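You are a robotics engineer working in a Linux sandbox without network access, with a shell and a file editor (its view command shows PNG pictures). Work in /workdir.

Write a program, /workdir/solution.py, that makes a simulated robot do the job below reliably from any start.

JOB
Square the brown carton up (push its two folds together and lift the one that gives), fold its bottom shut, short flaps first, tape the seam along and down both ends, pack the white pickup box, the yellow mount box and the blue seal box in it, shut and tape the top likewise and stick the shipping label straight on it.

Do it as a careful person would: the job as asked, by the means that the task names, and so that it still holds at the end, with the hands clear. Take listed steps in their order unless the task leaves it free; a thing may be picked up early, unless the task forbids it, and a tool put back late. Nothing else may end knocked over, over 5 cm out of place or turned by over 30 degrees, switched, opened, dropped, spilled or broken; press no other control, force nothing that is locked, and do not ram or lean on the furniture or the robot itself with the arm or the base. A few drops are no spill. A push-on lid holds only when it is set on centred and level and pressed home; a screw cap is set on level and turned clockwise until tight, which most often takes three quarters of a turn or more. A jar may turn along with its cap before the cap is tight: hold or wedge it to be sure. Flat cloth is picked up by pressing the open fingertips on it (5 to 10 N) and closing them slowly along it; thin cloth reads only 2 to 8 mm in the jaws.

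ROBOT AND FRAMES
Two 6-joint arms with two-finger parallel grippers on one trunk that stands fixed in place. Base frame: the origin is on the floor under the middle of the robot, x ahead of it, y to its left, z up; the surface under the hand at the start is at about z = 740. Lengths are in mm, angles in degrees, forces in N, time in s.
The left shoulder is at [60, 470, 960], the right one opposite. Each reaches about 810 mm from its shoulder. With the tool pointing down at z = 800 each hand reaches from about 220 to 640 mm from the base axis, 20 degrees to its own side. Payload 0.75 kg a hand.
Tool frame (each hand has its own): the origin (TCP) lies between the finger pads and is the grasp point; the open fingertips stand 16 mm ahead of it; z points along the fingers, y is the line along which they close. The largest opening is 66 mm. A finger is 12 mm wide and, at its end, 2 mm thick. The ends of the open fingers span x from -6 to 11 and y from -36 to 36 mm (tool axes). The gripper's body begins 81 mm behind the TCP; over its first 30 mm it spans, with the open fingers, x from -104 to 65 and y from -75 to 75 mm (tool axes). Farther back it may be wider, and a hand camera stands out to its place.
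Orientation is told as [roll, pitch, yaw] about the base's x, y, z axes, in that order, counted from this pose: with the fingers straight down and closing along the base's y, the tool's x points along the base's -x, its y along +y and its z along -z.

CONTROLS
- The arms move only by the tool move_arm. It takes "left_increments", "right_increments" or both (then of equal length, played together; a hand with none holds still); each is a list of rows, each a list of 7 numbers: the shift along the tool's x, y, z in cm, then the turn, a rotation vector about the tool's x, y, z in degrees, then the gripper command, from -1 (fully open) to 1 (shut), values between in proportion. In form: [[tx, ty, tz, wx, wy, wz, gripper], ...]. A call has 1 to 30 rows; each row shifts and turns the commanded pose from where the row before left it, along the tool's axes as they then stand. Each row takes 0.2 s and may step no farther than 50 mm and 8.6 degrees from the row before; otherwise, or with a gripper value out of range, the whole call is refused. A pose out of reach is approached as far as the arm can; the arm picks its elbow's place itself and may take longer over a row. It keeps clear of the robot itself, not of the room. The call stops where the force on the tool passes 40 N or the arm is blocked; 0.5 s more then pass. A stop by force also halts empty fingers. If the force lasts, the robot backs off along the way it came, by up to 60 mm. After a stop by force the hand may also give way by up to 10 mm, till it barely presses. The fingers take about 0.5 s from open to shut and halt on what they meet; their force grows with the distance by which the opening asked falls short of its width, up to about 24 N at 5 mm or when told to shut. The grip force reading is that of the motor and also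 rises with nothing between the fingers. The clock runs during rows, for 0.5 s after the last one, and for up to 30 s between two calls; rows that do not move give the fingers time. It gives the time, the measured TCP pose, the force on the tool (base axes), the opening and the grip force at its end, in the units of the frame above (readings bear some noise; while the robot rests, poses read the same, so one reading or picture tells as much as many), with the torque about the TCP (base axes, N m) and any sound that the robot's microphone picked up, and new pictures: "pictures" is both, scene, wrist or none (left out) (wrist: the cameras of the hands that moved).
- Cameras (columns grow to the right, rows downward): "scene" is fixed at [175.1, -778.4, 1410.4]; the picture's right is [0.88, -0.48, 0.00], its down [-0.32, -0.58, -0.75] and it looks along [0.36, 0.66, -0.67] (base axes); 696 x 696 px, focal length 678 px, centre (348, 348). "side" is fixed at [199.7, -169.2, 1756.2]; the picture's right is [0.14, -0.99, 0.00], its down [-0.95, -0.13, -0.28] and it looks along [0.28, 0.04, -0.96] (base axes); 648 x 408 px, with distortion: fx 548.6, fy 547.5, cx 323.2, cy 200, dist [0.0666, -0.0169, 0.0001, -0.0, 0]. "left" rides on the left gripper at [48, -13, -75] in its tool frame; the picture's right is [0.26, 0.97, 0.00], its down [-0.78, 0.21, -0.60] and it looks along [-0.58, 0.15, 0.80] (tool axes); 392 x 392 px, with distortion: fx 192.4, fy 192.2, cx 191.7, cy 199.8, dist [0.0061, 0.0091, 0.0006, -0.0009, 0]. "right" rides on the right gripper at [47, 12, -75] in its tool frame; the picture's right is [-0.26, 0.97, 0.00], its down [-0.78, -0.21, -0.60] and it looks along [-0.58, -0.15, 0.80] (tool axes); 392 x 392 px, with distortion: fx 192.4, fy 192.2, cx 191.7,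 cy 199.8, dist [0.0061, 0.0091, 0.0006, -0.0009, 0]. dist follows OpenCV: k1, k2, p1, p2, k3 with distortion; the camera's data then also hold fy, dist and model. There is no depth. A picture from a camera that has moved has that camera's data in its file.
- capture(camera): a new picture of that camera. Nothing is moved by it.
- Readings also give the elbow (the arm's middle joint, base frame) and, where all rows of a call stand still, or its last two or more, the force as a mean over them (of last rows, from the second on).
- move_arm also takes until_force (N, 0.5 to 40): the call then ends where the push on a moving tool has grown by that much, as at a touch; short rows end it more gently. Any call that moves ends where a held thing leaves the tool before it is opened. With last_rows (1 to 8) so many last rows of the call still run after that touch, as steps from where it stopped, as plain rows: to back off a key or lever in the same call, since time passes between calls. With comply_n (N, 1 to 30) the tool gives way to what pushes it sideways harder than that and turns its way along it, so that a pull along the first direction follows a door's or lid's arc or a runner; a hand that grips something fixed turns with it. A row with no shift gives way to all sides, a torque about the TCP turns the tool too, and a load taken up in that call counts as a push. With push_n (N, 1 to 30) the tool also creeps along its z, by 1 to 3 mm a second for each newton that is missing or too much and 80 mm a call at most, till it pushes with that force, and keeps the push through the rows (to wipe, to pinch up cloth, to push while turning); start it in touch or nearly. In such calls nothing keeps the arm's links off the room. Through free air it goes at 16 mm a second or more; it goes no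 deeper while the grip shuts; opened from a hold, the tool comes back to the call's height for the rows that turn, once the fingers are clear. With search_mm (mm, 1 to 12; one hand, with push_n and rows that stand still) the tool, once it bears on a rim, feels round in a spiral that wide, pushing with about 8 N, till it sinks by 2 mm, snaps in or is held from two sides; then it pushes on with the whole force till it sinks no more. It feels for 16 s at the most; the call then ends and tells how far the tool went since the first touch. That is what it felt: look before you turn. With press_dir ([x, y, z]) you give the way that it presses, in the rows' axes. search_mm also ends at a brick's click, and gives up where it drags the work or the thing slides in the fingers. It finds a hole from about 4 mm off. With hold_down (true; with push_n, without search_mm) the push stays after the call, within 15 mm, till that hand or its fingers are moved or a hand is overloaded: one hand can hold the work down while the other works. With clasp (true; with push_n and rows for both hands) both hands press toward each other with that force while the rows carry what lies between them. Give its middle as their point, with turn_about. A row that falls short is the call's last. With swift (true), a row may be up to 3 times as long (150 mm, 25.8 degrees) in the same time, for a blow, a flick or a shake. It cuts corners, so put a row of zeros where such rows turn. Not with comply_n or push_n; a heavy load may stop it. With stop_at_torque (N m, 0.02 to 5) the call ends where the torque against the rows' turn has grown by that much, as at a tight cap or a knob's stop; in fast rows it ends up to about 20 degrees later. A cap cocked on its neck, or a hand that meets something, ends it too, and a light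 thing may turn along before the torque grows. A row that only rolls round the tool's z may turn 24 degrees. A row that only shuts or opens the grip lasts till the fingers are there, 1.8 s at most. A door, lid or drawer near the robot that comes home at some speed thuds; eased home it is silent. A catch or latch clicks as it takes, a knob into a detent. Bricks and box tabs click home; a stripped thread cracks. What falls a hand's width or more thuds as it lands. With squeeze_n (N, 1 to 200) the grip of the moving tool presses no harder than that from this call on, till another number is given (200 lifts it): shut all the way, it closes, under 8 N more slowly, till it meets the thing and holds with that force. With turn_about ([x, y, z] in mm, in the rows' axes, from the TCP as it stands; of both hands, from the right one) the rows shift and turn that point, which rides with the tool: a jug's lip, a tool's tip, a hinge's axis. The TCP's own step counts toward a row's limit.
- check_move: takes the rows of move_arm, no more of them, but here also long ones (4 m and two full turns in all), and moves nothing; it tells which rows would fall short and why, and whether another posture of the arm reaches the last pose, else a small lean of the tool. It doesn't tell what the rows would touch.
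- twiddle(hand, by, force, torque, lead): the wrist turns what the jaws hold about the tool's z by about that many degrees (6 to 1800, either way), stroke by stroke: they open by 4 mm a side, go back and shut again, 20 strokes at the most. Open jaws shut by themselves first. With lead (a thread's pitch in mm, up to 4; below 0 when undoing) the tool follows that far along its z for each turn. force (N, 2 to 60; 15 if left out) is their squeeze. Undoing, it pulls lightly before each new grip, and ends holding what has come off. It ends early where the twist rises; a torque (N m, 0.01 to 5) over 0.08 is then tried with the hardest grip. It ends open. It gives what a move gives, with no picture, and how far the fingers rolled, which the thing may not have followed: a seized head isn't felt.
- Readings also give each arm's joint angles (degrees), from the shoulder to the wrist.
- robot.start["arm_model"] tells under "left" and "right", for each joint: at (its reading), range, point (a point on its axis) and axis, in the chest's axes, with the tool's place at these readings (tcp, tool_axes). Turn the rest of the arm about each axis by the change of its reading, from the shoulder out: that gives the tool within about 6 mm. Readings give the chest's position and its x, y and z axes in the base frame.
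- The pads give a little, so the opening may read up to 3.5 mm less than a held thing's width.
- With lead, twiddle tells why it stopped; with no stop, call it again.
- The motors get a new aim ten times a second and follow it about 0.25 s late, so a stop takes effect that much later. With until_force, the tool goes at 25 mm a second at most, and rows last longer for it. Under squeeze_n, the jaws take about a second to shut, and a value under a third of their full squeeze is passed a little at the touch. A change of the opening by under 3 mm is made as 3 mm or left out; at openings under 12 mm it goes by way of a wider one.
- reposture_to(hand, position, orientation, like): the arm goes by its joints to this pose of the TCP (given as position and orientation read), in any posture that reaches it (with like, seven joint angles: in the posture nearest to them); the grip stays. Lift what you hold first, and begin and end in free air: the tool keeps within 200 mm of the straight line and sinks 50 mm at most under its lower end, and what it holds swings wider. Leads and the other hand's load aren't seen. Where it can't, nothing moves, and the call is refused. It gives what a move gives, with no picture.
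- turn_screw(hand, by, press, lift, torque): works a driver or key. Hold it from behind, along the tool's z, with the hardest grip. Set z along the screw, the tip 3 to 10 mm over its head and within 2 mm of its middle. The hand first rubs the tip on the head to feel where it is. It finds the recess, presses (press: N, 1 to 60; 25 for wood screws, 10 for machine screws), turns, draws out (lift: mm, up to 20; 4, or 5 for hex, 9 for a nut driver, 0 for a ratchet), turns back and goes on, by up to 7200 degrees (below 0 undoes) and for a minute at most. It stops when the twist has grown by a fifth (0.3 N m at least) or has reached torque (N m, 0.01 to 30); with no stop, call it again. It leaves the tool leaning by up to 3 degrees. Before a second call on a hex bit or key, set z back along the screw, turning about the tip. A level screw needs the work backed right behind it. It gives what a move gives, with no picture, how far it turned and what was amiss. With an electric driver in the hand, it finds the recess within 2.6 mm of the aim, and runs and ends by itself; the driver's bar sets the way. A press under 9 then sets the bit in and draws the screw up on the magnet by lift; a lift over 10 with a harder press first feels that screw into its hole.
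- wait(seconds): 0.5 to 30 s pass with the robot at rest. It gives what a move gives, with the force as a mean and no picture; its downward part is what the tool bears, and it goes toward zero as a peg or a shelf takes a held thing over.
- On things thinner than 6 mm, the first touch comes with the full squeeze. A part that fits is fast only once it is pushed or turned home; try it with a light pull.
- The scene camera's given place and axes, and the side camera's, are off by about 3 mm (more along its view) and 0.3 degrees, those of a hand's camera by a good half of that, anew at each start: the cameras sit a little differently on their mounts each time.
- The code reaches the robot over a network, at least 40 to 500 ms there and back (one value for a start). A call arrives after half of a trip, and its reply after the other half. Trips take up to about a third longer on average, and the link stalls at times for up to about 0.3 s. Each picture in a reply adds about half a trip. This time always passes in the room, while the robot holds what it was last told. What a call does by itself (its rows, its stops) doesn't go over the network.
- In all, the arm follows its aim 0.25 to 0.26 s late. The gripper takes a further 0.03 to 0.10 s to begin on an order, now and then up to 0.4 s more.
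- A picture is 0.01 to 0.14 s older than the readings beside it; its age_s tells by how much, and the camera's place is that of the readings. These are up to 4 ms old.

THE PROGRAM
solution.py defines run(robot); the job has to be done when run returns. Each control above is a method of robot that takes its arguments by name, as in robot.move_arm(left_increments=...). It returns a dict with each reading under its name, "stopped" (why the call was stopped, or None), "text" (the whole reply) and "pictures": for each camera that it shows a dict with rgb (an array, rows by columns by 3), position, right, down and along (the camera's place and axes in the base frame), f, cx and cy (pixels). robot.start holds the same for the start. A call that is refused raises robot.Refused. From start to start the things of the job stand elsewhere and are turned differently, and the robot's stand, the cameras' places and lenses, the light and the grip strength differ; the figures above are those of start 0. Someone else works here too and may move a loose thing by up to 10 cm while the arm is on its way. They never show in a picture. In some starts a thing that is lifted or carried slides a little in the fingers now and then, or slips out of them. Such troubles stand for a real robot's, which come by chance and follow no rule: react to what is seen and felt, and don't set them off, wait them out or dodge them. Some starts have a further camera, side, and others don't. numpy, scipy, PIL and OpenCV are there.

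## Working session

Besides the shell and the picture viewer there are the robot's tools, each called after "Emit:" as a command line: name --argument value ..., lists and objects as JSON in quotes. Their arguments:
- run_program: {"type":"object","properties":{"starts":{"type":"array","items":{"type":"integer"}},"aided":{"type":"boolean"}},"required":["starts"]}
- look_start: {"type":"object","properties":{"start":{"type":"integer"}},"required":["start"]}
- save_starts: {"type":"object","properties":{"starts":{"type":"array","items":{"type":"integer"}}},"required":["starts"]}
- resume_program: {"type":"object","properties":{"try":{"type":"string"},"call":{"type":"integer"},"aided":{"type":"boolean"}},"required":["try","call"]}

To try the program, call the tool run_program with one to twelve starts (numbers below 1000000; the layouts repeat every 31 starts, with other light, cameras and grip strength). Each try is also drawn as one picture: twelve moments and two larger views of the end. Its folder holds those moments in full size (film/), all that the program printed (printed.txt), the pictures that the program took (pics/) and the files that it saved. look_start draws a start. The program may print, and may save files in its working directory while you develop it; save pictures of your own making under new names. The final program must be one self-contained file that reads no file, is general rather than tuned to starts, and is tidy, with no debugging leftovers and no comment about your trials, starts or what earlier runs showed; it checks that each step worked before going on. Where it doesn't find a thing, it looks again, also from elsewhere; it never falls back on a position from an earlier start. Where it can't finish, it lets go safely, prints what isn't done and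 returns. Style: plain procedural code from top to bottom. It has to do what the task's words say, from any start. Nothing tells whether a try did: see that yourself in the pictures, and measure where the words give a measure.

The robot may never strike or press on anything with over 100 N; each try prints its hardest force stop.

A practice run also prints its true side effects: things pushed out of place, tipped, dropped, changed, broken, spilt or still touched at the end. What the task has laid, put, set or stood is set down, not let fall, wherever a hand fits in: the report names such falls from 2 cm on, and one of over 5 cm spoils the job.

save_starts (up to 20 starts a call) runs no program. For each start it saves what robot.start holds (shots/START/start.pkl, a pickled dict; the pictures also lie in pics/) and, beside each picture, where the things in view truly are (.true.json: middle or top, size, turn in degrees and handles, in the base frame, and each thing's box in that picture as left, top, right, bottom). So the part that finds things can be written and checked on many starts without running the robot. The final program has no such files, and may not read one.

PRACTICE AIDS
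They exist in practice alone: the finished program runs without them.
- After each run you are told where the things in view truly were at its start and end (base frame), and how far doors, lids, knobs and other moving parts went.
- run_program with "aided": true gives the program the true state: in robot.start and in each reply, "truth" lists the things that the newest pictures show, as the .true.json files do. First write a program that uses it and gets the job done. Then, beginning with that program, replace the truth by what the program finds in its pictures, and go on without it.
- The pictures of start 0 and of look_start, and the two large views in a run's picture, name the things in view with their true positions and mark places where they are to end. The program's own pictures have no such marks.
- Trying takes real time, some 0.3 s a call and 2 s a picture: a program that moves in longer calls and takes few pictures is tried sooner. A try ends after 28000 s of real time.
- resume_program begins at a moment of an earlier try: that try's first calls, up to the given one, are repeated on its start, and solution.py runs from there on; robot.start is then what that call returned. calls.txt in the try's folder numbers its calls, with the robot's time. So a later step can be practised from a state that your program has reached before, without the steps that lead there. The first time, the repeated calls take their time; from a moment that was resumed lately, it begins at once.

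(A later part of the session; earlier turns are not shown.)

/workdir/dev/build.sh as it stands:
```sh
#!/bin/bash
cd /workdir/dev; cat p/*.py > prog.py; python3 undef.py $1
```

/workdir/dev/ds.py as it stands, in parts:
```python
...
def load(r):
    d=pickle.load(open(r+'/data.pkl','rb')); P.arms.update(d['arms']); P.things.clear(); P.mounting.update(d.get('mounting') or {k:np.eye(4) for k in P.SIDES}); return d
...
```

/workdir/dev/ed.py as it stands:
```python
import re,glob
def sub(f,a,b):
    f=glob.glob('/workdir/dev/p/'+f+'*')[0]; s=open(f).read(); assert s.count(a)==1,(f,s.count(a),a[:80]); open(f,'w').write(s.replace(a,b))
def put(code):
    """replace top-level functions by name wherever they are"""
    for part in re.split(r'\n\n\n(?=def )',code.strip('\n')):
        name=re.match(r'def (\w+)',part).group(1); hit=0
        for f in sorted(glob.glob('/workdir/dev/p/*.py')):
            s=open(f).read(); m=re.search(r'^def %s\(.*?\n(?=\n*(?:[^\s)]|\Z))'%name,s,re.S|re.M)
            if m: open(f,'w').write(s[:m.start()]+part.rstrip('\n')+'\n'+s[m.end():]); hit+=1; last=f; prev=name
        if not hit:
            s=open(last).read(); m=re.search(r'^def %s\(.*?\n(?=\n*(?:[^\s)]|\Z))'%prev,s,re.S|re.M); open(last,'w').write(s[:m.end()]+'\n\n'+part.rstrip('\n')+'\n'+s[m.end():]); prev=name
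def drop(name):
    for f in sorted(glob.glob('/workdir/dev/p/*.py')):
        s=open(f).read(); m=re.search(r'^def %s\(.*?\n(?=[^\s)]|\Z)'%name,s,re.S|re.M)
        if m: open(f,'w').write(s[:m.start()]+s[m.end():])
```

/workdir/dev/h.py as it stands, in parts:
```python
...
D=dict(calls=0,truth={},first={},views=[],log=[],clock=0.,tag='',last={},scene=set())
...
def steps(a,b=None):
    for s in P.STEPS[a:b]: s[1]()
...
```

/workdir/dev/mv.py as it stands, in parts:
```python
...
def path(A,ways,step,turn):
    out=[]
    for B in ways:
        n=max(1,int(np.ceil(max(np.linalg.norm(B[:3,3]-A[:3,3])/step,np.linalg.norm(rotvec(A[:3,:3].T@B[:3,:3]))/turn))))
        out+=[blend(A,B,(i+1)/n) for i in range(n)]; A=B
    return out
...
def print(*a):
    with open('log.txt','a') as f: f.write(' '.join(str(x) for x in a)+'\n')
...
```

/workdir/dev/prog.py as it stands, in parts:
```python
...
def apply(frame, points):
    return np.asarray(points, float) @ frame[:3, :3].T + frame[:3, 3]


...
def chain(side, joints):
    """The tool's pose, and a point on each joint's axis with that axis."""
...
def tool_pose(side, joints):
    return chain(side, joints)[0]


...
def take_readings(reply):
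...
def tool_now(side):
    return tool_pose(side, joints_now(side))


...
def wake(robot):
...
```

```bash
cd /workdir/dev; PYTHONPATH=. python3 /tmp/e.py; ./build.sh; sed -i 's/^    def wait(s,seconds).*/&\n    def reposture_to(s,**k): s.t+=0.8; return s.rep()/' mock.py; cat dall; timeout 300 python3 dryrun.py 13 2>&1 | tail -5
cat > ../solution.py <<'E'
import sys; sys.path.insert(0,'/workdir/dev')
from h import *
@guard
def run(robot):
    D['scene']={P.CARTON,'pinched','long flaps','held','packed'}
    P.wake(robot); steps(0)
E
```

```text
#!/bin/bash
cd /workdir/dev; (python3 dryrun.py 0 1 4 5 7 8 9 10 11 12 15 > /tmp/a.txt & python3 dryrun.py 16 20 21 22 23 24 25 26 28 30 > /tmp/b.txt; wait; cat /tmp/a.txt /tmp/b.txt) | cut -c1-210
13 ok sim 1437 cpu 15 230 [378.   3.] [ 431. -167.  -60.] [405. -60. -90.] 0
```

Emit:
run_program --starts '[2,18,13,26,4,10]' --aided true

```text
start 2: the program ran to its end; ended at 373 s after 252 calls; force stops 1, the hardest at 41 N; side effects: none; picture: runs/072_start2/film.png
truly, at the start (base frame, mm): brown carton middle [405.0, -81.0, 742.0], turned -77.0 degrees; white pickup box middle [318.0, -412.0, 757.0], turned -163.0 degrees; brown carton inside top [362.0, -92.0, 818.0], turned -77.0 degrees; yellow mount box middle [306.0, 227.0, 760.0], turned -35.0 degrees; blue seal box middle [303.0, 104.0, 755.0], turned -80.0 degrees; shipping label middle [443.0, -417.0, 815.0], turned -95.0 degrees; label feeder middle [469.0, -420.0, 777.0], turned -95.0 degrees; brown carton back wall middle [440.0, -227.0, 751.0], turned to 178.0 degrees (shut 90.0, open 0.0); brown carton back top flap middle [526.0, -207.0, 751.0], turned to 0.0 degrees (shut 90.0, open 0.0); brown carton back bottom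 flap middle [353.0, -248.0, 751.0], turned to 0.0 degrees (shut 90.0, open 0.0); leaflet middle [703.0, -263.0, 873.0], turned -106.0 degrees; brown carton left bottom flap middle [314.0, -67.0, 748.0], turned to 0.0 degrees (shut 90.0, open 0.0); brown carton left wall middle [397.0, -47.0, 748.0], turned to 2.0 degrees (shut 90.0, open 0.0); brown carton front bottom flap middle [319.0, -102.0, 742.0], turned to 0.0 degrees (shut 90.0, open 0.0); brown carton front top flap middle [492.0, -61.0, 742.0], turned to 0.0 degrees (shut 90.0, open 0.0); brown carton left top flap middle [480.0, -28.0, 748.0], turned to 0.0 degrees (shut 90.0, open 0.0)
truly, at the end (base frame, mm): brown carton middle [395.0, 67.0, 742.0], turned -86.0 degrees; white pickup box middle [318.0, -412.0, 757.0], turned -163.0 degrees; brown carton inside top [351.0, 63.0, 818.0], turned -86.0 degrees; yellow mount box middle [258.0, 321.0, 760.0], turned 53.0 degrees; blue seal box middle [337.0, 398.0, 755.0], turned -80.0 degrees; shipping label middle [443.0, -417.0, 815.0], turned -95.0 degrees; brown carton left wall middle [393.0, 102.0, 748.0], turned to 2.0 degrees (shut 90.0, open 0.0); brown carton right wall middle [410.0, -118.0, 744.0], turned to 2.0 degrees (shut 90.0, open 0.0); brown carton left bottom flap middle [308.0, 95.0, 748.0], turned to 0.0 degrees (shut 90.0, open 0.0); brown carton right bottom flap middle [325.0, -124.0, 744.0], turned to 0.0 degrees (shut 90.0, open 0.0); brown carton right top flap middle [494.0, -111.0, 744.0], turned to -0.0 degrees (shut 90.0, open 0.0); brown carton left top flap middle [477.0, 108.0, 748.0], turned to 0.0 degrees (shut 90.0, open 0.0); brown carton back wall middle [407.0, -83.0, 751.0], turned to 178.0 degrees (shut 90.0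, open 0.0); brown carton front bottom flap middle [307.0, 60.0, 742.0], turned to 0.1 degrees (shut 90.0, open 0.0); brown carton back bottom flap middle [318.0, -89.0, 751.0], turned to 0.0 degrees (shut 90.0, open 0.0); brown carton back top flap middle [495.0, -76.0, 751.0], turned to 0.0 degrees (shut 90.0, open 0.0)
truly, parts that move: brown carton back wall turns from 90 (shut) to 0 (open) degrees: 178 at the start, 178 to 178 on the way, 178 at the end; brown carton back top flap turns from 90 (shut) to 0 (open) degrees: 0 at the start, 0 to 0 on the way, 0 at the end; brown carton back bottom flap turns from 90 (shut) to 0 (open) degrees: 0 at the start, 0 to 0 on the way, 0 at the end; brown carton left bottom flap turns from 90 (shut) to 0 (open) degrees: 0 at the start, 0 to 0 on the way, 0 at the end; brown carton left wall turns from 90 (shut) to 0 (open) degrees: 2 at the start, 2 to 2 on the way, 2 at the end; brown carton front bottom flap turns from 90 (shut) to 0 (open) degrees: 0 at the start, 0 to 0.1 on the way, 0.1 at the end; brown carton front top flap turns from 90 (shut) to 0 (open) degrees: 0 at the start, 0 to 0 on the way, 0 at the end; brown carton left top flap turns from 90 (shut) to 0 (open) degrees: 0 at the start, 0 to 0 on the way, 0 at the end

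start 18: the program ran to its end; ended at 313 s after 175 calls; force stops 1, the hardest at 40 N; side effects: pack carton back is still touched; picture: runs/072_start18/film.png
truly, at the start (base frame, mm): brown carton middle [345.0, -29.0, 742.0], turned -75.0 degrees; white pickup box middle [321.0, -395.0, 757.0], turned -105.0 degrees; brown carton inside top [302.0, -40.0, 818.0], turned -75.0 degrees; yellow mount box middle [346.0, 365.0, 760.0], turned -126.0 degrees; blue seal box middle [357.0, 181.0, 755.0], turned -74.0 degrees; shipping label middle [413.0, -402.0, 815.0], turned -85.0 degrees; brown carton right wall middle [393.0, -208.0, 744.0], turned to 2.0 degrees (shut 90.0, open 0.0); brown carton right bottom flap middle [310.0, -230.0, 744.0], turned to -0.0 degrees (shut 90.0, open 0.0); brown carton back wall middle [384.0, -174.0, 751.0], turned to 178.0 degrees (shut 90.0, open 0.0); brown carton back bottom flap middle [298.0, -197.0, 751.0], turned to 0.0 degrees (shut 90.0, open 0.0); label feeder middle [438.0, -400.0, 777.0], turned -85.0 degrees; brown carton back top flap middle [470.0, -151.0, 751.0], turned to 0.0 degrees (shut 90.0, open 0.0); brown carton left wall middle [337.0, 5.0, 748.0], turned to 2.0 degrees (shut 90.0, open 0.0); brown carton left top flap middle [419.0, 27.0, 748.0], turned to 0.0 degrees (shut 90.0, open 0.0); brown carton left bottom flap middle [254.0, -17.0, 748.0], turned to 0.0 degrees (shut 90.0, open 0.0); brown carton front top flap middle [431.0, -6.0, 742.0], turned to 0.0 degrees (shut 90.0, open 0.0)
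truly, at the end (base frame, mm): white pickup box middle [321.0, -395.0, 757.0], turned -105.0 degrees; brown carton inside top [307.0, -40.0, 822.0], turned -75.0 degrees; yellow mount box middle [354.0, 420.0, 760.0], turned -100.0 degrees; blue seal box middle [554.0, 479.0, 755.0], turned -75.0 degrees; shipping label middle [413.0, -402.0, 815.0], turned -85.0 degrees; brown carton left wall middle [341.0, 8.0, 753.0], turned to 2.0 degrees (shut 90.0, open 0.0); brown carton back wall middle [389.0, -171.0, 749.0], turned to 178.0 degrees (shut 90.0, open 0.0); brown carton right wall middle [398.0, -205.0, 742.0], turned to 2.0 degrees (shut 90.0, open 0.0); brown carton back bottom flap middle [303.0, -194.0, 749.0], turned to 0.0 degrees (shut 90.0, open 0.0); brown carton left bottom flap middle [259.0, -14.0, 753.0], turned to 0.0 degrees (shut 90.0, open 0.0); brown carton front bottom flap middle [264.0, -49.0, 746.0], turned to 0.1 degrees (shut 90.0, open 0.0); brown carton left top flap middle [423.0, 30.0, 753.0], turned to 0.0 degrees (shut 90.0, open 0.0); brown carton front top flap middle [436.0, -3.0, 746.0], turned to 0.0 degrees (shut 90.0, open 0.0); brown carton back top flap middle [475.0, -148.0, 749.0], turned to 0.0 degrees (shut 90.0, open 0.0); label feeder middle [438.0, -400.0, 777.0], turned -85.0 degrees; leaflet middle [701.0, -127.0, 873.0], turned -85.0 degrees
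truly, parts that move: brown carton right wall turns from 90 (shut) to 0 (open) degrees: 2 at the start, 2 to 2 on the way, 2 at the end; brown carton right bottom flap turns from 90 (shut) to 0 (open) degrees: -0 at the start, -0 to -0 on the way, 0 at the end; brown carton back wall turns from 90 (shut) to 0 (open) degrees: 178 at the start, 178 to 178 on the way, 178 at the end; brown carton back bottom flap turns from 90 (shut) to 0 (open) degrees: 0 at the start, 0 to 0 on the way, 0 at the end; brown carton back top flap turns from 90 (shut) to 0 (open) degrees: 0 at the start, 0 to 0 on the way, 0 at the end; brown carton left wall turns from 90 (shut) to 0 (open) degrees: 2 at the start, 2 to 2 on the way, 2 at the end; brown carton left top flap turns from 90 (shut) to 0 (open) degrees: 0 at the start, 0 to 0 on the way, 0 at the end; brown carton left bottom flap turns from 90 (shut) to 0 (open) degrees: 0 at the start, 0 to 0 on the way, 0 at the end

start 13: the program ran to its end; ended at 511 s after 328 calls; force stops 1, the hardest at 40 N; side effects: pack carton right is still touched; pack carton back is still touched; picture: runs/072_start13/film.png
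truly, at the start (base frame, mm): brown carton middle [394.0, -102.0, 742.0], turned -60.0 degrees; white pickup box middle [357.0, -459.0, 757.0], turned -115.0 degrees; brown carton inside top [355.0, -124.0, 818.0], turned -60.0 degrees; yellow mount box middle [320.0, 206.0, 760.0], turned -63.0 degrees; blue seal box middle [336.0, 86.0, 755.0], turned -145.0 degrees; shipping label middle [480.0, -476.0, 815.0], turned -60.0 degrees; brown carton back bottom flap middle [391.0, -276.0, 751.0], turned to 0.0 degrees (shut 90.0, open 0.0); label feeder middle [502.0, -463.0, 777.0], turned -60.0 degrees; brown carton back wall middle [468.0, -232.0, 751.0], turned to 178.0 degrees (shut 90.0, open 0.0); brown carton back top flap middle [545.0, -189.0, 751.0], turned to 0.0 degrees (shut 90.0, open 0.0); brown carton left wall middle [377.0, -72.0, 748.0], turned to 2.0 degrees (shut 90.0, open 0.0); brown carton left bottom flap middle [303.0, -113.0, 748.0], turned to 0.0 degrees (shut 90.0, open 0.0); brown carton front bottom flap middle [317.0, -146.0, 742.0], turned to 0.0 degrees (shut 90.0, open 0.0); brown carton left top flap middle [450.0, -30.0, 748.0], turned to 0.0 degrees (shut 90.0, open 0.0); brown carton front top flap middle [471.0, -58.0, 742.0], turned to 0.0 degrees (shut 90.0, open 0.0); leaflet middle [759.0, -278.0, 873.0], turned -80.0 degrees
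truly, at the end (base frame, mm): brown carton middle [420.0, -30.0, 742.0], turned -89.0 degrees; white pickup box middle [357.0, -459.0, 757.0], turned -115.0 degrees; brown carton inside top [375.0, -31.0, 819.0], turned -89.0 degrees; yellow mount box middle [315.0, 343.0, 760.0], turned -65.0 degrees; blue seal box middle [413.0, 349.0, 755.0], turned -145.0 degrees; shipping label middle [480.0, -476.0, 815.0], turned -60.0 degrees; brown carton back wall middle [418.0, 76.0, 851.0], turned to 45.0 degrees (shut 90.0, open 0.0); brown carton right wall middle [421.0, -88.0, 798.0], turned to 135.0 degrees (shut 90.0, open 0.0); brown carton back bottom flap middle [329.0, 75.0, 851.0], turned to 0.4 degrees (shut 90.0, open 0.0); brown carton back top flap middle [507.0, 78.0, 851.0], turned to 0.0 degrees (shut 90.0, open 0.0); brown carton right bottom flap middle [336.0, -90.0, 798.0], turned to -0.0 degrees (shut 90.0, open 0.0); brown carton right top flap middle [506.0, -86.0, 798.0], turned to -0.0 degrees (shut 90.0, open 0.0); brown carton front bottom flap middle [331.0, -31.0, 742.0], turned to 0.2 degrees (shut 90.0, open 0.0); brown carton left wall middle [417.0, 135.0, 795.0], turned to 135.0 degrees (shut 90.0, open 0.0); brown carton front top flap middle [509.0, -28.0, 742.0], turned to 0.6 degrees (shut 90.0, open 0.0); brown carton left bottom flap middle [332.0, 133.0, 795.0], turned to 0.0 degrees (shut 90.0, open 0.0)
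truly, parts that move: brown carton back bottom flap turns from 90 (shut) to 0 (open) degrees: 0 at the start, 0 to 0.5 on the way, 0.4 at the end; brown carton back wall turns from 90 (shut) to 0 (open) degrees: 178 at the start, 45 to 178 on the way, 45 at the end; brown carton back top flap turns from 90 (shut) to 0 (open) degrees: 0 at the start, 0 to 0 on the way, 0 at the end; brown carton left wall turns from 90 (shut) to 0 (open) degrees: 2 at the start, 2 to 135 on the way, 135 at the end; brown carton left bottom flap turns from 90 (shut) to 0 (open) degrees: 0 at the start, 0 to 0 on the way, 0 at the end; brown carton front bottom flap turns from 90 (shut) to 0 (open) degrees: 0 at the start, 0 to 0.2 on the way, 0.2 at the end; brown carton left top flap turns from 90 (shut) to 0 (open) degrees: 0 at the start, 0 to 0 on the way, 0 at the end; brown carton front top flap turns from 90 (shut) to 0 (open) degrees: 0 at the start, 0 to 0.6 on the way, 0.6 at the end

start 26: the program ran to its end; ended at 383 s after 230 calls; force stops 1, the hardest at 46 N; side effects: none; picture: runs/072_start26/film.png
truly, at the start (base frame, mm): white pickup box middle [380.0, -408.0, 757.0], turned 44.0 degrees; brown carton inside top [414.0, 39.0, 818.0], turned -90.0 degrees; yellow mount box middle [368.0, 284.0, 760.0], turned -10.0 degrees; blue seal box middle [388.0, 191.0, 755.0], turned 168.0 degrees; shipping label middle [490.0, -350.0, 815.0], turned -90.0 degrees; brown carton back bottom flap middle [370.0, -111.0, 751.0], turned to 0.0 degrees (shut 90.0, open 0.0); brown carton right bottom flap middle [374.0, -146.0, 744.0], turned to -0.0 degrees (shut 90.0, open 0.0); brown carton back wall middle [459.0, -111.0, 751.0], turned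 to 178.0 degrees (shut 90.0, open 0.0); brown carton right wall middle [458.0, -146.0, 744.0], turned to 2.0 degrees (shut 90.0, open 0.0); brown carton left bottom flap middle [374.0, 74.0, 748.0], turned to 0.0 degrees (shut 90.0, open 0.0); brown carton front bottom flap middle [370.0, 39.0, 742.0], turned to 0.0 degrees (shut 90.0, open 0.0); brown carton back top flap middle [547.0, -111.0, 751.0], turned to 0.0 degrees (shut 90.0, open 0.0); brown carton left wall middle [459.0, 74.0, 748.0], turned to 2.0 degrees (shut 90.0, open 0.0); label feeder middle [516.0, -350.0, 777.0], turned -90.0 degrees; red tape gun middle [524.0, 331.0, 769.0], turned -80.0 degrees; brown carton left top flap middle [544.0, 74.0, 748.0], turned to 0.0 degrees (shut 90.0, open 0.0)
truly, at the end (base frame, mm): white pickup box middle [380.0, -408.0, 757.0], turned 44.0 degrees; brown carton inside top [361.0, 88.0, 818.0], turned -88.0 degrees; yellow mount box middle [365.0, 424.0, 760.0], turned -10.0 degrees; blue seal box middle [379.0, 501.0, 755.0], turned 168.0 degrees; shipping label middle [490.0, -350.0, 815.0], turned -90.0 degrees; brown carton right wall middle [414.0, -95.0, 744.0], turned to 2.0 degrees (shut 90.0, open 0.0); brown carton left wall middle [404.0, 125.0, 748.0], turned to 2.0 degrees (shut 90.0, open 0.0); brown carton right bottom flap middle [329.0, -98.0, 744.0], turned to 0.0 degrees (shut 90.0, open 0.0); brown carton left bottom flap middle [320.0, 122.0, 748.0], turned to 0.0 degrees (shut 90.0, open 0.0); brown carton back wall middle [412.0, -60.0, 751.0], turned to 178.0 degrees (shut 90.0, open 0.0); brown carton left top flap middle [489.0, 129.0, 748.0], turned to 0.0 degrees (shut 90.0, open 0.0); brown carton back bottom flap middle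 [323.0, -63.0, 751.0], turned to 0.0 degrees (shut 90.0, open 0.0); brown carton right top flap middle [498.0, -91.0, 744.0], turned to 0.0 degrees (shut 90.0, open 0.0); brown carton front bottom flap middle [317.0, 87.0, 742.0], turned to 0.1 degrees (shut 90.0, open 0.0); brown carton front top flap middle [495.0, 94.0, 742.0], turned to 0.0 degrees (shut 90.0, open 0.0); brown carton back top flap middle [501.0, -56.0, 751.0], turned to 0.0 degrees (shut 90.0, open 0.0)
truly, parts that move: brown carton back bottom flap turns from 90 (shut) to 0 (open) degrees: 0 at the start, 0 to 0 on the way, 0 at the end; brown carton right bottom flap turns from 90 (shut) to 0 (open) degrees: -0 at the start, -0 to -0 on the way, 0 at the end; brown carton back wall turns from 90 (shut) to 0 (open) degrees: 178 at the start, 178 to 178 on the way, 178 at the end; brown carton right wall turns from 90 (shut) to 0 (open) degrees: 2 at the start, 2 to 2 on the way, 2 at the end; brown carton left bottom flap turns from 90 (shut) to 0 (open) degrees: 0 at the start, 0 to 0 on the way, 0 at the end; brown carton front bottom flap turns from 90 (shut) to 0 (open) degrees: 0 at the start, 0 to 0.1 on the way, 0.1 at the end; brown carton back top flap turns from 90 (shut) to 0 (open) degrees: 0 at the start, 0 to 0 on the way, 0 at the end; brown carton left wall turns from 90 (shut) to 0 (open) degrees: 2 at the start, 2 to 2 on the way, 2 at the end

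start 4: the program ran to its end; ended at 518 s after 248 calls; force stops 1, the hardest at 40 N; side effects: none; picture: runs/072_start4/film.png
truly, at the start (base frame, mm): white pickup box middle [287.0, -346.0, 757.0], turned -19.0 degrees; brown carton inside top [435.0, -28.0, 818.0], turned -112.0 degrees; yellow mount box middle [249.0, 361.0, 760.0], turned -107.0 degrees; blue seal box middle [251.0, 14.0, 755.0], turned -152.0 degrees; shipping label middle [444.0, -408.0, 815.0], turned -91.0 degrees; brown carton back bottom flap middle [338.0, -151.0, 751.0], turned to 0.0 degrees (shut 90.0, open 0.0); brown carton right bottom flap middle [329.0, -185.0, 744.0], turned to -0.0 degrees (shut 90.0, open 0.0); brown carton back wall middle [421.0, -184.0, 751.0], turned to 178.0 degrees (shut 90.0, open 0.0); brown carton right wall middle [408.0, -217.0, 744.0], turned to 2.0 degrees (shut 90.0, open 0.0); brown carton left bottom flap middle [410.0, 19.0, 748.0], turned to 0.0 degrees (shut 90.0, open 0.0); brown carton front bottom flap middle [393.0, -12.0, 742.0], turned to 0.0 degrees (shut 90.0, open 0.0); brown carton back top flap middle [503.0, -217.0, 751.0], turned to 0.0 degrees (shut 90.0, open 0.0); brown carton right top flap middle [487.0, -248.0, 744.0], turned to -0.0 degrees (shut 90.0, open 0.0); brown carton left wall middle [489.0, -12.0, 748.0], turned to 2.0 degrees (shut 90.0, open 0.0); red tape gun middle [394.0, 294.0, 769.0], turned -89.0 degrees; label feeder middle [470.0, -408.0, 777.0], turned -91.0 degrees
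truly, at the end (base frame, mm): white pickup box middle [287.0, -346.0, 757.0], turned -19.0 degrees; brown carton inside top [358.0, 70.0, 818.0], turned -88.0 degrees; yellow mount box middle [249.0, 361.0, 760.0], turned -107.0 degrees; blue seal box middle [359.0, 402.0, 755.0], turned -153.0 degrees; shipping label middle [444.0, -408.0, 815.0], turned -91.0 degrees; brown carton left wall middle [401.0, 107.0, 748.0], turned to 2.0 degrees (shut 90.0, open 0.0); brown carton right wall middle [410.0, -113.0, 744.0], turned to 2.0 degrees (shut 90.0, open 0.0); brown carton left bottom flap middle [316.0, 104.0, 748.0], turned to 0.2 degrees (shut 90.0, open 0.0); brown carton right bottom flap middle [325.0, -116.0, 744.0], turned to -0.0 degrees (shut 90.0, open 0.0); brown carton right top flap middle [495.0, -109.0, 744.0], turned to -0.0 degrees (shut 90.0, open 0.0); brown carton left top flap middle [486.0, 111.0, 748.0], turned to 0.0 degrees (shut 90.0, open 0.0); brown carton back wall middle [409.0, -78.0, 751.0], turned to 178.0 degrees (shut 90.0, open 0.0); brown carton front bottom flap middle [314.0, 69.0, 742.0], turned to 0.1 degrees (shut 90.0, open 0.0); brown carton back bottom flap middle [320.0, -81.0, 751.0], turned to 0.0 degrees (shut 90.0, open 0.0); brown carton back top flap middle [497.0, -74.0, 751.0], turned to 0.0 degrees (shut 90.0, open 0.0); brown carton front top flap middle [491.0, 76.0, 742.0], turned to 0.0 degrees (shut 90.0, open 0.0)
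truly, parts that move: brown carton back bottom flap turns from 90 (shut) to 0 (open) degrees: 0 at the start, 0 to 0 on the way, 0 at the end; brown carton right bottom flap turns from 90 (shut) to 0 (open) degrees: -0 at the start, -0 to -0 on the way, -0 at the end; brown carton back wall turns from 90 (shut) to 0 (open) degrees: 178 at the start, 178 to 178 on the way, 178 at the end; brown carton right wall turns from 90 (shut) to 0 (open) degrees: 2 at the start, 2 to 2 on the way, 2 at the end; brown carton left bottom flap turns from 90 (shut) to 0 (open) degrees: 0 at the start, 0 to 0.3 on the way, 0.2 at the end; brown carton front bottom flap turns from 90 (shut) to 0 (open) degrees: 0 at the start, 0 to 0.1 on the way, 0.1 at the end; brown carton back top flap turns from 90 (shut) to 0 (open) degrees: 0 at the start, 0 to 0 on the way, 0 at the end; brown carton right top flap turns from 90 (shut) to 0 (open) degrees: -0 at the start, -0 to -0 on the way, -0 at the end

start 10: the program ran to its end; ended at 314 s after 213 calls; force stops 1, the hardest at 40 N; side effects: none; picture: runs/072_start10/film.png
truly, at the start (base frame, mm): white pickup box middle [309.0, -508.0, 757.0], turned -71.0 degrees; brown carton inside top [344.0, -109.0, 818.0], turned -87.0 degrees; yellow mount box middle [366.0, 218.0, 760.0], turned 34.0 degrees; blue seal box middle [341.0, 96.0, 755.0], turned -35.0 degrees; shipping label middle [568.0, -398.0, 815.0], turned -95.0 degrees; brown carton left bottom flap middle [302.0, -76.0, 748.0], turned to 0.0 degrees (shut 90.0, open 0.0); brown carton left wall middle [387.0, -72.0, 748.0], turned to 2.0 degrees (shut 90.0, open 0.0); brown carton front bottom flap middle [300.0, -111.0, 742.0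], turned to 0.0 degrees (shut 90.0, open 0.0); brown carton left top flap middle [471.0, -67.0, 748.0], turned to 0.0 degrees (shut 90.0, open 0.0); brown carton front top flap middle [477.0, -102.0, 742.0], turned to 0.0 degrees (shut 90.0, open 0.0); brown carton back wall middle [396.0, -256.0, 751.0], turned to 178.0 degrees (shut 90.0, open 0.0); brown carton back bottom flap middle [307.0, -261.0, 751.0], turned to 0.0 degrees (shut 90.0, open 0.0); brown carton back top flap middle [484.0, -252.0, 751.0], turned to 0.0 degrees (shut 90.0, open 0.0); label feeder middle [594.0, -400.0, 777.0], turned -95.0 degrees; red tape gun middle [549.0, 230.0, 769.0], turned -78.0 degrees
truly, at the end (base frame, mm): white pickup box middle [309.0, -508.0, 757.0], turned -71.0 degrees; brown carton inside top [363.0, -42.0, 818.0], turned -90.0 degrees; yellow mount box middle [368.0, 337.0, 760.0], turned 33.0 degrees; blue seal box middle [287.0, 399.0, 755.0], turned -34.0 degrees; shipping label middle [568.0, -398.0, 815.0], turned -95.0 degrees; brown carton left wall middle [408.0, -7.0, 748.0], turned to 2.0 degrees (shut 90.0, open 0.0); brown carton right wall middle [408.0, -227.0, 744.0], turned to 2.0 degrees (shut 90.0, open 0.0); brown carton right bottom flap middle [323.0, -227.0, 744.0], turned to -0.0 degrees (shut 90.0, open 0.0); brown carton left bottom flap middle [323.0, -7.0, 748.0], turned to 0.0 degrees (shut 90.0, open 0.0); brown carton left top flap middle [492.0, -7.0, 748.0], turned to 0.0 degrees (shut 90.0, open 0.0); brown carton back wall middle [408.0, -192.0, 751.0], turned to 178.0 degrees (shut 90.0, open 0.0); brown carton right top flap middle [493.0, -227.0, 744.0], turned to -0.0 degrees (shut 90.0, open 0.0); brown carton back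 bottom flap middle [319.0, -192.0, 751.0], turned to 0.0 degrees (shut 90.0, open 0.0); brown carton front bottom flap middle [319.0, -42.0, 742.0], turned to 0.0 degrees (shut 90.0, open 0.0); brown carton back top flap middle [497.0, -192.0, 751.0], turned to 0.0 degrees (shut 90.0, open 0.0); brown carton front top flap middle [496.0, -42.0, 742.0], turned to 0.0 degrees (shut 90.0, open 0.0)
truly, parts that move: brown carton left bottom flap turns from 90 (shut) to 0 (open) degrees: 0 at the start, 0 to 0 on the way, 0 at the end; brown carton left wall turns from 90 (shut) to 0 (open) degrees: 2 at the start, 2 to 2 on the way, 2 at the end; brown carton front bottom flap turns from 90 (shut) to 0 (open) degrees: 0 at the start, 0 to 0 on the way, 0 at the end; brown carton left top flap turns from 90 (shut) to 0 (open) degrees: 0 at the start, 0 to 0 on the way, 0 at the end; brown carton front top flap turns from 90 (shut) to 0 (open) degrees: 0 at the start, 0 to 0 on the way, 0 at the end; brown carton back wall turns from 90 (shut) to 0 (open) degrees: 178 at the start, 178 to 178 on the way, 178 at the end; brown carton back bottom flap turns from 90 (shut) to 0 (open) degrees: 0 at the start, 0 to 0 on the way, 0 at the end; brown carton back top flap turns from 90 (shut) to 0 (open) degrees: 0 at the start, 0 to 0 on the way, 0 at the end
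```

```bash
cd /workdir; W=150 dev/l 072 'floor|squeeze 2[2-9]|squeeze [67] |brown|overbent|ERR|STOP|pinched|long flaps|held|refused|end,' 40 | grep -v scene
```

```text
== 072_start10
174 250 brown carton [391 -177 -86 3] 0.99 455 true [392 -182 -87] z746 sk2 
199 288 brown carton [406 -112 -89 3] 0.99 398 true [408 -117 -90] z746 sk2 
211 312 floor -3 -2
212 314 STOP stopped in row 4 (left hand): the force on the tool passed its limit at 40 N (the readings are from 
212 314 ERROR [('run', 6), ('steps', 79), ('square_up', 1316), ('push_folds_together', 1264), ('squeeze', 1247), ('move', 323)] Trouble('stopped in ro
213 314 end, real 364 s, cpu 11
== 072_start13
190 289 brown carton [429 -173 -61 2] 0.97 369 true [431 -167 -60] z746 sk2 
217 324 brown carton [404 -79 -60 3] 0.99 333 true [406 -74 -59] z746 sk2 
245 360 brown carton [407 -67 -85 3] 0.99 301 true [409 -61 -83] z746 sk2 
270 393 brown carton [407 -66 -88 3] 1.00 231 true [408 -61 -87] z746 sk2 
282 417 floor -2 -0.87
283 418 squeeze 6 [-7 -0 -1] [383 -1 4]
285 421 squeeze 22 [3 -5 -0] [375 -1 3]
286 422 squeeze 22 [3 -5 -0] [375 -4 4]
287 423 squeeze 22 [3 -5 -0] [374 -2 13]
290 427 squeeze 7 [1 -3 -0] [358 -3 65]
309 468 brown carton [406 -82 -89 34] 0.98 261 true [407 -75 -88] z785 sk34 
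327 511 STOP stopped in row 17 (right hand): the force on the tool passed its limit at 40 N (the readings are fro
327 511 ERROR [('run', 6), ('steps', 79), ('square_up', 1318), ('overbend', 1303), ('move', 323)] Trouble('stopped in row 17 (right hand): the force o
328 511 end, real 606 s, cpu 14
== 072_start18
163 295 brown carton [366 -101 -76 3] 0.99 408 true [365 -101 -75] z746 sk2 
174 312 STOP stopped in row 3 (right hand): the force on the tool passed its limit at 40 N (the readings are from
174 312 ERROR [('run', 6), ('steps', 79), ('square_up', 1315), ('slide_into_place', 1220), ('drag', 1186), ('move', 323)] Trouble('stopped in row 3 (r
175 312 end, real 362 s, cpu 11
== 072_start2
161 250 brown carton [424 -153 -77 2] 0.98 421 true [422 -154 -77] z746 sk2 
190 286 brown carton [405 -3 -82 2] 0.99 406 true [403 -4 -82] z746 sk2 
215 319 brown carton [406 -1 -84 3] 0.98 238 true [405 -2 -84] z746 sk2 
240 351 brown carton [403 -7 -86 2] 0.99 234 true [401 -8 -86] z746 sk2 
250 372 floor -3 -3
251 373 STOP stopped in row 4 (left hand): the force on the tool passed its limit at 41 N (the readings are from 
251 373 ERROR [('run', 6), ('steps', 79), ('square_up', 1316), ('push_folds_together', 1264), ('squeeze', 1247), ('move', 323)] Trouble('stopped in ro
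252 373 end, real 426 s, cpu 13
== 072_start26
159 261 brown carton [456 -38 -90 2] 0.99 289 true [459 -36 -90] z746 sk2 
189 312 brown carton [410 18 -85 2] 0.98 232 true [411 21 -85] z746 sk2 
217 359 brown carton [408 13 -88 2] 0.99 237 true [409 15 -88] z746 sk2 
228 381 floor -3 -0.29
229 383 STOP stopped in row 4 (right hand): the force on the tool passed its limit at 46 N (the readings are from
229 383 ERROR [('run', 6), ('steps', 79), ('square_up', 1316), ('push_folds_together', 1264), ('squeeze', 1247), ('move', 323)] Trouble('stopped in ro
230 383 end, real 423 s, cpu 11
== 072_start4
154 331 brown carton [447 -116 -112 2] 1.00 408 true [448 -114 -112] z746 sk2 
181 380 brown carton [404 -5 -114 2] 0.98 400 true [405 -3 -114] z746 sk2 
211 443 brown carton [401 -1 -85 3] 0.99 272 true [401 0 -85] z746 sk2 
236 489 brown carton [406 -4 -88 2] 1.00 226 true [406 -3 -88] z746 sk2 
246 515 floor -2 -2
247 517 STOP stopped in row 4 (left hand): the force on the tool passed its limit at 40 N (the readings are from 
247 517 ERROR [('run', 6), ('steps', 79), ('square_up', 1316), ('push_folds_together', 1264), ('squeeze', 1247), ('move', 323)] Trouble('stopped in ro
248 517 end, real 558 s, cpu 14
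```

```bash
cd /workdir/dev; cat > fr.py <<'E'
# fr.py RUN from to : readings per call (tip position, tip minus aim, force)
import sys; sys.path.insert(0,'/workdir/dev')
import pickle,glob,numpy as np, prog as P
f=lambda v:'['+' '.join('%.0f'%x for x in v)+']'
d=pickle.load(open(glob.glob(f'/workdir/runs/{sys.argv[1]}*')[0]+'/data.pkl','rb')); L=d['log']; P.arms.update(d['arms']); P.mounting.update(d['mounting'])
sides=[s for s in P.SIDES if len(sys.argv)<5 or s[0]==sys.argv[4]]
for i,(c,n,tag,r,_) in enumerate(L):
    if not int(sys.argv[2])<=c<=int(sys.argv[3]) or 'left_position' not in r: continue
    s='%d %s '%(c,n[:4]); 
    for side in sides:
        a=P.arms[side]; sent=L[min(i+1,len(L)-1)][4][side]; a.read=sent; P.take_readings(r); p=P.apply(P.tool_now(side),P.TIP)
        s+='%s %s e%s F%s o%.1f '%(side[0],f(p-(0,0,740)),f(p-P.apply(P.tool_pose(side,sent+a.offset),P.TIP)),f(r[side+'_force']),r[side+'_opening'])
    print(s,(r['stopped'] or '')[:40])
E
python3 fr.py 072_start13 279 292; python3 fr.py 072_start10 209 212; python3 fr.py 072_start26 226 229;  python3 fr.py 072_start18 170 174;  python3 fr.py 072_start13 320 327 r; python3 fr.py 070_start13 206 214; grep STOP ../runs/072_start13/log.txt; python3 - <<'E'
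import pickle
L=pickle.load(open('/workdir/runs/072_start10/data.pkl','rb'))['log']; print([l[3]['stopped'] for l in L if l[3]['stopped']])
E
```

```text
279 move l [397 135 8] e[-5 4 -6] F[-4 2 4] o0.0 r [407 -266 12] e[-5 -1 -4] F[-7 -1 5] o0.0  
280 move l [400 130 11] e[-6 4 -9] F[-4 4 3] o0.0 r [412 -266 15] e[-5 -1 -6] F[-5 -1 1] o0.0  
281 move l [401 130 10] e[-7 4 -12] F[-1 2 -2] o0.0 r [414 -265 16] e[-3 -0 -6] F[6 0 -2] o0.0  
282 move l [398 132 -1] e[2 -0 9] F[-9 8 22] o0.0 r [410 -266 3] e[4 -0 7] F[-7 -3 20] o0.0  
283 move l [401 126 -1] e[10 14 3] F[-10 15 18] o0.0 r [411 -264 4] e[8 -18 4] F[-6 -13 21] o0.0  
284 move l [400 119 -0] e[20 21 -0] F[-4 14 13] o0.0 r [411 -260 3] e[16 -29 2] F[-6 -17 19] o0.0  
285 move l [397 116 -0] e[30 33 -5] F[-2 20 12] o0.0 r [411 -256 3] e[25 -41 -0] F[-2 -22 14] o0.0  
286 move l [397 116 -0] e[30 33 -5] F[-2 21 12] o0.0 r [408 -256 4] e[19 -43 -15] F[5 -20 -6] o0.0  
287 move l [397 116 -0] e[30 33 -4] F[-2 20 13] o0.0 r [409 -256 13] e[20 -43 -16] F[9 -18 -9] o0.0  
288 move l [397 116 -0] e[22 23 -2] F[0 15 10] o0.0 r [411 -254 26] e[16 -35 -14] F[9 -14 -7] o0.0  
289 move l [397 116 -0] e[14 13 1] F[2 8 11] o0.0 r [410 -249 44] e[10 -26 -15] F[6 -11 -5] o0.0  
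290 move l [399 118 -0] e[10 7 3] F[-3 6 12] o0.0 r [408 -239 65] e[4 -20 -16] F[-2 -7 -6] o0.0  
291 move l [401 120 -0] e[8 4 5] F[-3 5 14] o0.0 r [408 -220 93] e[2 -17 -14] F[3 -6 -4] o0.0  
292 move l [401 113 -0] e[14 15 3] F[-4 11 14] o0.0 r [412 -201 118] e[6 -17 -12] F[-1 -7 -2] o0.0  
209 move l [403 85 11] e[-4 4 -9] F[-5 3 3] o0.0 r [409 -311 15] e[-5 -0 -3] F[-7 -1 4] o0.0  
210 move l [403 85 11] e[-4 4 -11] F[-1 1 0] o0.0 r [410 -311 15] e[-5 -0 -3] F[-8 -0 5] o0.0  
211 move l [400 86 -1] e[3 -1 10] F[-9 9 22] o0.0 r [406 -312 3] e[2 -1 5] F[-6 -4 22] o0.0  
212 move l [401 83 3] e[0 0 0] F[2 -2 2] o0.0 r [406 -312 3] e[0 0 0] F[-0 -1 1] o0.0  stopped in row 4 (left hand): the force 
226 move l [399 210 10] e[-6 2 -8] F[-4 1 1] o0.0 r [394 -187 15] e[-5 -4 -7] F[-6 -2 3] o0.0  
227 move l [400 209 11] e[-6 1 -11] F[4 -2 -5] o0.0 r [395 -187 16] e[-3 -3 -7] F[-2 -2 3] o0.0  
228 move l [396 211 -2] e[2 1 5] F[-4 5 18] o0.0 r [392 -189 4] e[5 1 9] F[-8 -8 25] o0.0  
229 move l [396 210 -1] e[0 0 0] F[-1 -1 2] o0.0 r [392 -187 4] e[0 0 0] F[-9 -9 12] o0.2  stopped in row 4 (right hand): the force
170 move l [328 -5 20] e[-2 1 -3] F[-0 -0 4] o66.0 r [354 -203 23] e[1 -1 -1] F[2 2 3] o66.0  
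171 move l [328 -5 20] e[-3 3 -7] F[0 -1 1] o66.0 r [352 -203 20] e[-1 -3 -5] F[4 3 0] o66.0  
172 move l [328 -5 17] e[-4 5 -14] F[5 -9 -2] o66.0 r [352 -203 20] e[-3 -5 -9] F[-0 -0 -3] o66.0  
173 move l [329 -5 12] e[-2 2 8] F[-11 20 21] o64.4 r [350 -204 11] e[-3 -5 4] F[-12 -14 22] o65.4  
174 move l [333 -4 16] e[0 0 0] F[-8 13 3] o66.0 r [355 -200 11] e[0 0 0] F[9 8 -0] o66.0  stopped in row 3 (right hand): the force
320 move r [403 -249 131] e[-1 -1 -4] F[2 0 4] o65.9  
321 move r [403 -248 86] e[-1 -1 -1] F[2 1 4] o65.9  
322 move r [402 -101 163] e[8 2 30] F[-11 -12 31] o64.6  
323 move r [401 -99 164] e[8 3 30] F[-9 -10 31] o64.6  
324 move r [401 -98 164] e[7 4 30] F[-7 -8 32] o64.6  
325 move r [401 -97 164] e[7 5 30] F[-7 -7 32] o64.6  
326 repo r [401 -97 164] e[7 5 30] F[-8 -7 33] o64.6  
327 move r [409 -7 117] e[0 0 0] F[6 7 2] o65.9  stopped in row 17 (right hand): the forc
206 move l [398 121 11] e[-4 -2 0] F[-5 3 2] o0.0 r [422 -274 17] e[9 2 4] F[2 1 3] o0.0  
207 move l [398 118 2] e[-1 -2 3] F[-4 3 5] o0.0 r [421 -272 4] e[2 0 3] F[-9 -4 9] o0.0  
208 move l [397 108 4] e[2 5 2] F[-6 8 5] o0.0 r [419 -263 5] e[5 -7 -1] F[-3 -5 2] o0.0  
209 move l [398 108 4] e[15 19 -2] F[-6 16 6] o0.0 r [421 -263 4] e[15 -23 -3] F[-4 -12 1] o0.0  
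210 move l [399 108 4] e[28 35 -7] F[-7 25 7] o0.0 r [421 -262 4] e[25 -40 -5] F[2 -21 2] o0.0  
211 move l [399 108 4] e[28 34 -7] F[-6 24 6] o0.0 r [421 -263 7] e[25 -41 -12] F[5 -18 -8] o0.0  
212 move l [399 108 4] e[29 34 -7] F[-7 26 7] o0.0 r [423 -262 15] e[27 -40 -12] F[10 -20 -8] o0.0  
213 move l [400 107 4] e[22 25 -4] F[-8 19 7] o0.0 r [424 -260 31] e[23 -33 -9] F[10 -14 -7] o0.0  
214 move l [400 107 5] e[15 16 -1] F[-3 13 6] o0.0 r [424 -255 51] e[18 -25 -9] F[10 -12 -4] o0.0  
327 511 STOP stopped in row 17 (right hand): the force on the tool passed its limit at 40 N (the readings are fro
['stopped in row 4 (left hand): the force on the tool passed its limit at 40 N (the readings are from after the stop); the commanded pose is now the measured one']
```

```bash
cd /workdir/dev; cat > /tmp/sag.py <<'E'
import sys; sys.path.insert(0,'/workdir/dev')
import pickle,glob,numpy as np, prog as P
np.set_printoptions(suppress=True,precision=2,linewidth=200)
def grav(side,q):
    T,pts,ax=P.chain(side,q); g=-P.Z
    return np.cross(ax,P.apply(T,(0,0,-100))-pts)@g/1000, np.cross(ax,(pts[2]+pts[3])/2-pts)@g/1000*[1,1,1,0,0,0]
for run in sorted(glob.glob('/workdir/runs/072*')):
    d=pickle.load(open(run+'/data.pkl','rb')); L=d['log']; P.arms.update(d['arms'])
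    for side in P.SIDES:
        E=[];G=[];S=[]
        for i in range(3,len(L)-1):
            c,n,tag,r,s=L[i]
            if n=='move_arm' and L[i+1][1]=='reposture_to' and tag not in('put','overbend'):
                a=L[i][4][side]; b=L[i+1][4][side]
                if np.abs(a-b).max()<10: continue
                r=L[i+1][3]; q=np.delete(r[side+'_joint angles'],2); E.append(q-b); G.append(grav(side,b)); S.append(np.sign(b-a)*(np.abs(b-a)>3))
        E,G,S=map(np.array,(E,G,S)); out=''
        for j in range(6):
            A=np.column_stack([np.degrees(G[:,0,j]/P.STIFFNESS[j]),S[:,j]]); x=np.linalg.lstsq(A,E[:,j],rcond=1e-3)[0]
            out+=' | w%5.1f f%5.2f r%.2f'%(x[0],x[1],np.median(np.abs(A@x-E[:,j])))
        print(run[-7:],side[0],len(E),out)
E
python3 /tmp/sag.py
```

```text
start10 l 24  | w  0.0 f-0.03 r0.10 | w  8.8 f-0.56 r0.18 | w  6.8 f-0.13 r0.22 | w  3.7 f-0.11 r0.10 | w 17.8 f-0.21 r0.19 | w  0.0 f-0.11 r0.13
start10 r 18  | w  0.0 f-0.05 r0.11 | w  6.7 f-0.33 r0.21 | w  9.4 f-0.30 r0.16 | w  5.1 f-0.07 r0.13 | w 10.7 f-0.09 r0.10 | w -0.0 f-0.23 r0.15
start13 l 31  | w  0.0 f-0.05 r0.11 | w  9.6 f-0.62 r0.15 | w  5.5 f-0.13 r0.21 | w  3.8 f-0.13 r0.06 | w 25.8 f-0.10 r0.13 | w -0.0 f-0.13 r0.14
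start13 r 26  | w  0.0 f-0.02 r0.12 | w  8.5 f-0.49 r0.12 | w  7.8 f-0.30 r0.19 | w  8.1 f 0.09 r0.10 | w 14.4 f-0.17 r0.10 | w -0.0 f-0.19 r0.14
start18 l 20  | w  0.0 f-0.08 r0.11 | w  7.6 f-0.48 r0.20 | w  7.3 f-0.21 r0.21 | w  2.8 f-0.18 r0.10 | w 10.3 f-0.17 r0.16 | w -0.0 f-0.10 r0.12
start18 r 16  | w  0.0 f-0.14 r0.07 | w  8.2 f-0.48 r0.11 | w  8.6 f-0.47 r0.15 | w  3.5 f-0.18 r0.10 | w  9.3 f-0.20 r0.12 | w -0.0 f-0.11 r0.17
_start2 l 30  | w  0.0 f-0.05 r0.12 | w  9.2 f-0.57 r0.15 | w  7.6 f-0.26 r0.14 | w  2.9 f-0.05 r0.07 | w  7.5 f-0.16 r0.14 | w -0.0 f-0.17 r0.10
_start2 r 25  | w  0.0 f-0.09 r0.05 | w  8.8 f-0.56 r0.13 | w  8.5 f-0.30 r0.14 | w  1.5 f-0.20 r0.11 | w 12.1 f-0.11 r0.09 | w -0.0 f-0.13 r0.13
start26 l 27  | w  0.0 f-0.05 r0.08 | w  9.0 f-0.57 r0.11 | w  7.7 f-0.26 r0.21 | w  4.8 f-0.11 r0.08 | w 10.6 f-0.11 r0.15 | w  0.0 f-0.16 r0.12
start26 r 20  | w  0.0 f-0.00 r0.13 | w  8.2 f-0.57 r0.13 | w  7.6 f-0.45 r0.12 | w  2.9 f-0.14 r0.11 | w  6.7 f-0.08 r0.07 | w  0.0 f-0.02 r0.17
_start4 l 30  | w  0.0 f-0.06 r0.12 | w  8.5 f-0.50 r0.19 | w  7.4 f-0.28 r0.16 | w  2.9 f-0.14 r0.06 | w 25.4 f-0.16 r0.12 | w -0.0 f-0.15 r0.13
_start4 r 24  | w  0.0 f-0.06 r0.08 | w  9.0 f-0.56 r0.16 | w  7.3 f-0.29 r0.22 | w  6.7 f-0.13 r0.07 | w 16.7 f-0.03 r0.21 | w  0.0 f-0.09 r0.16
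```

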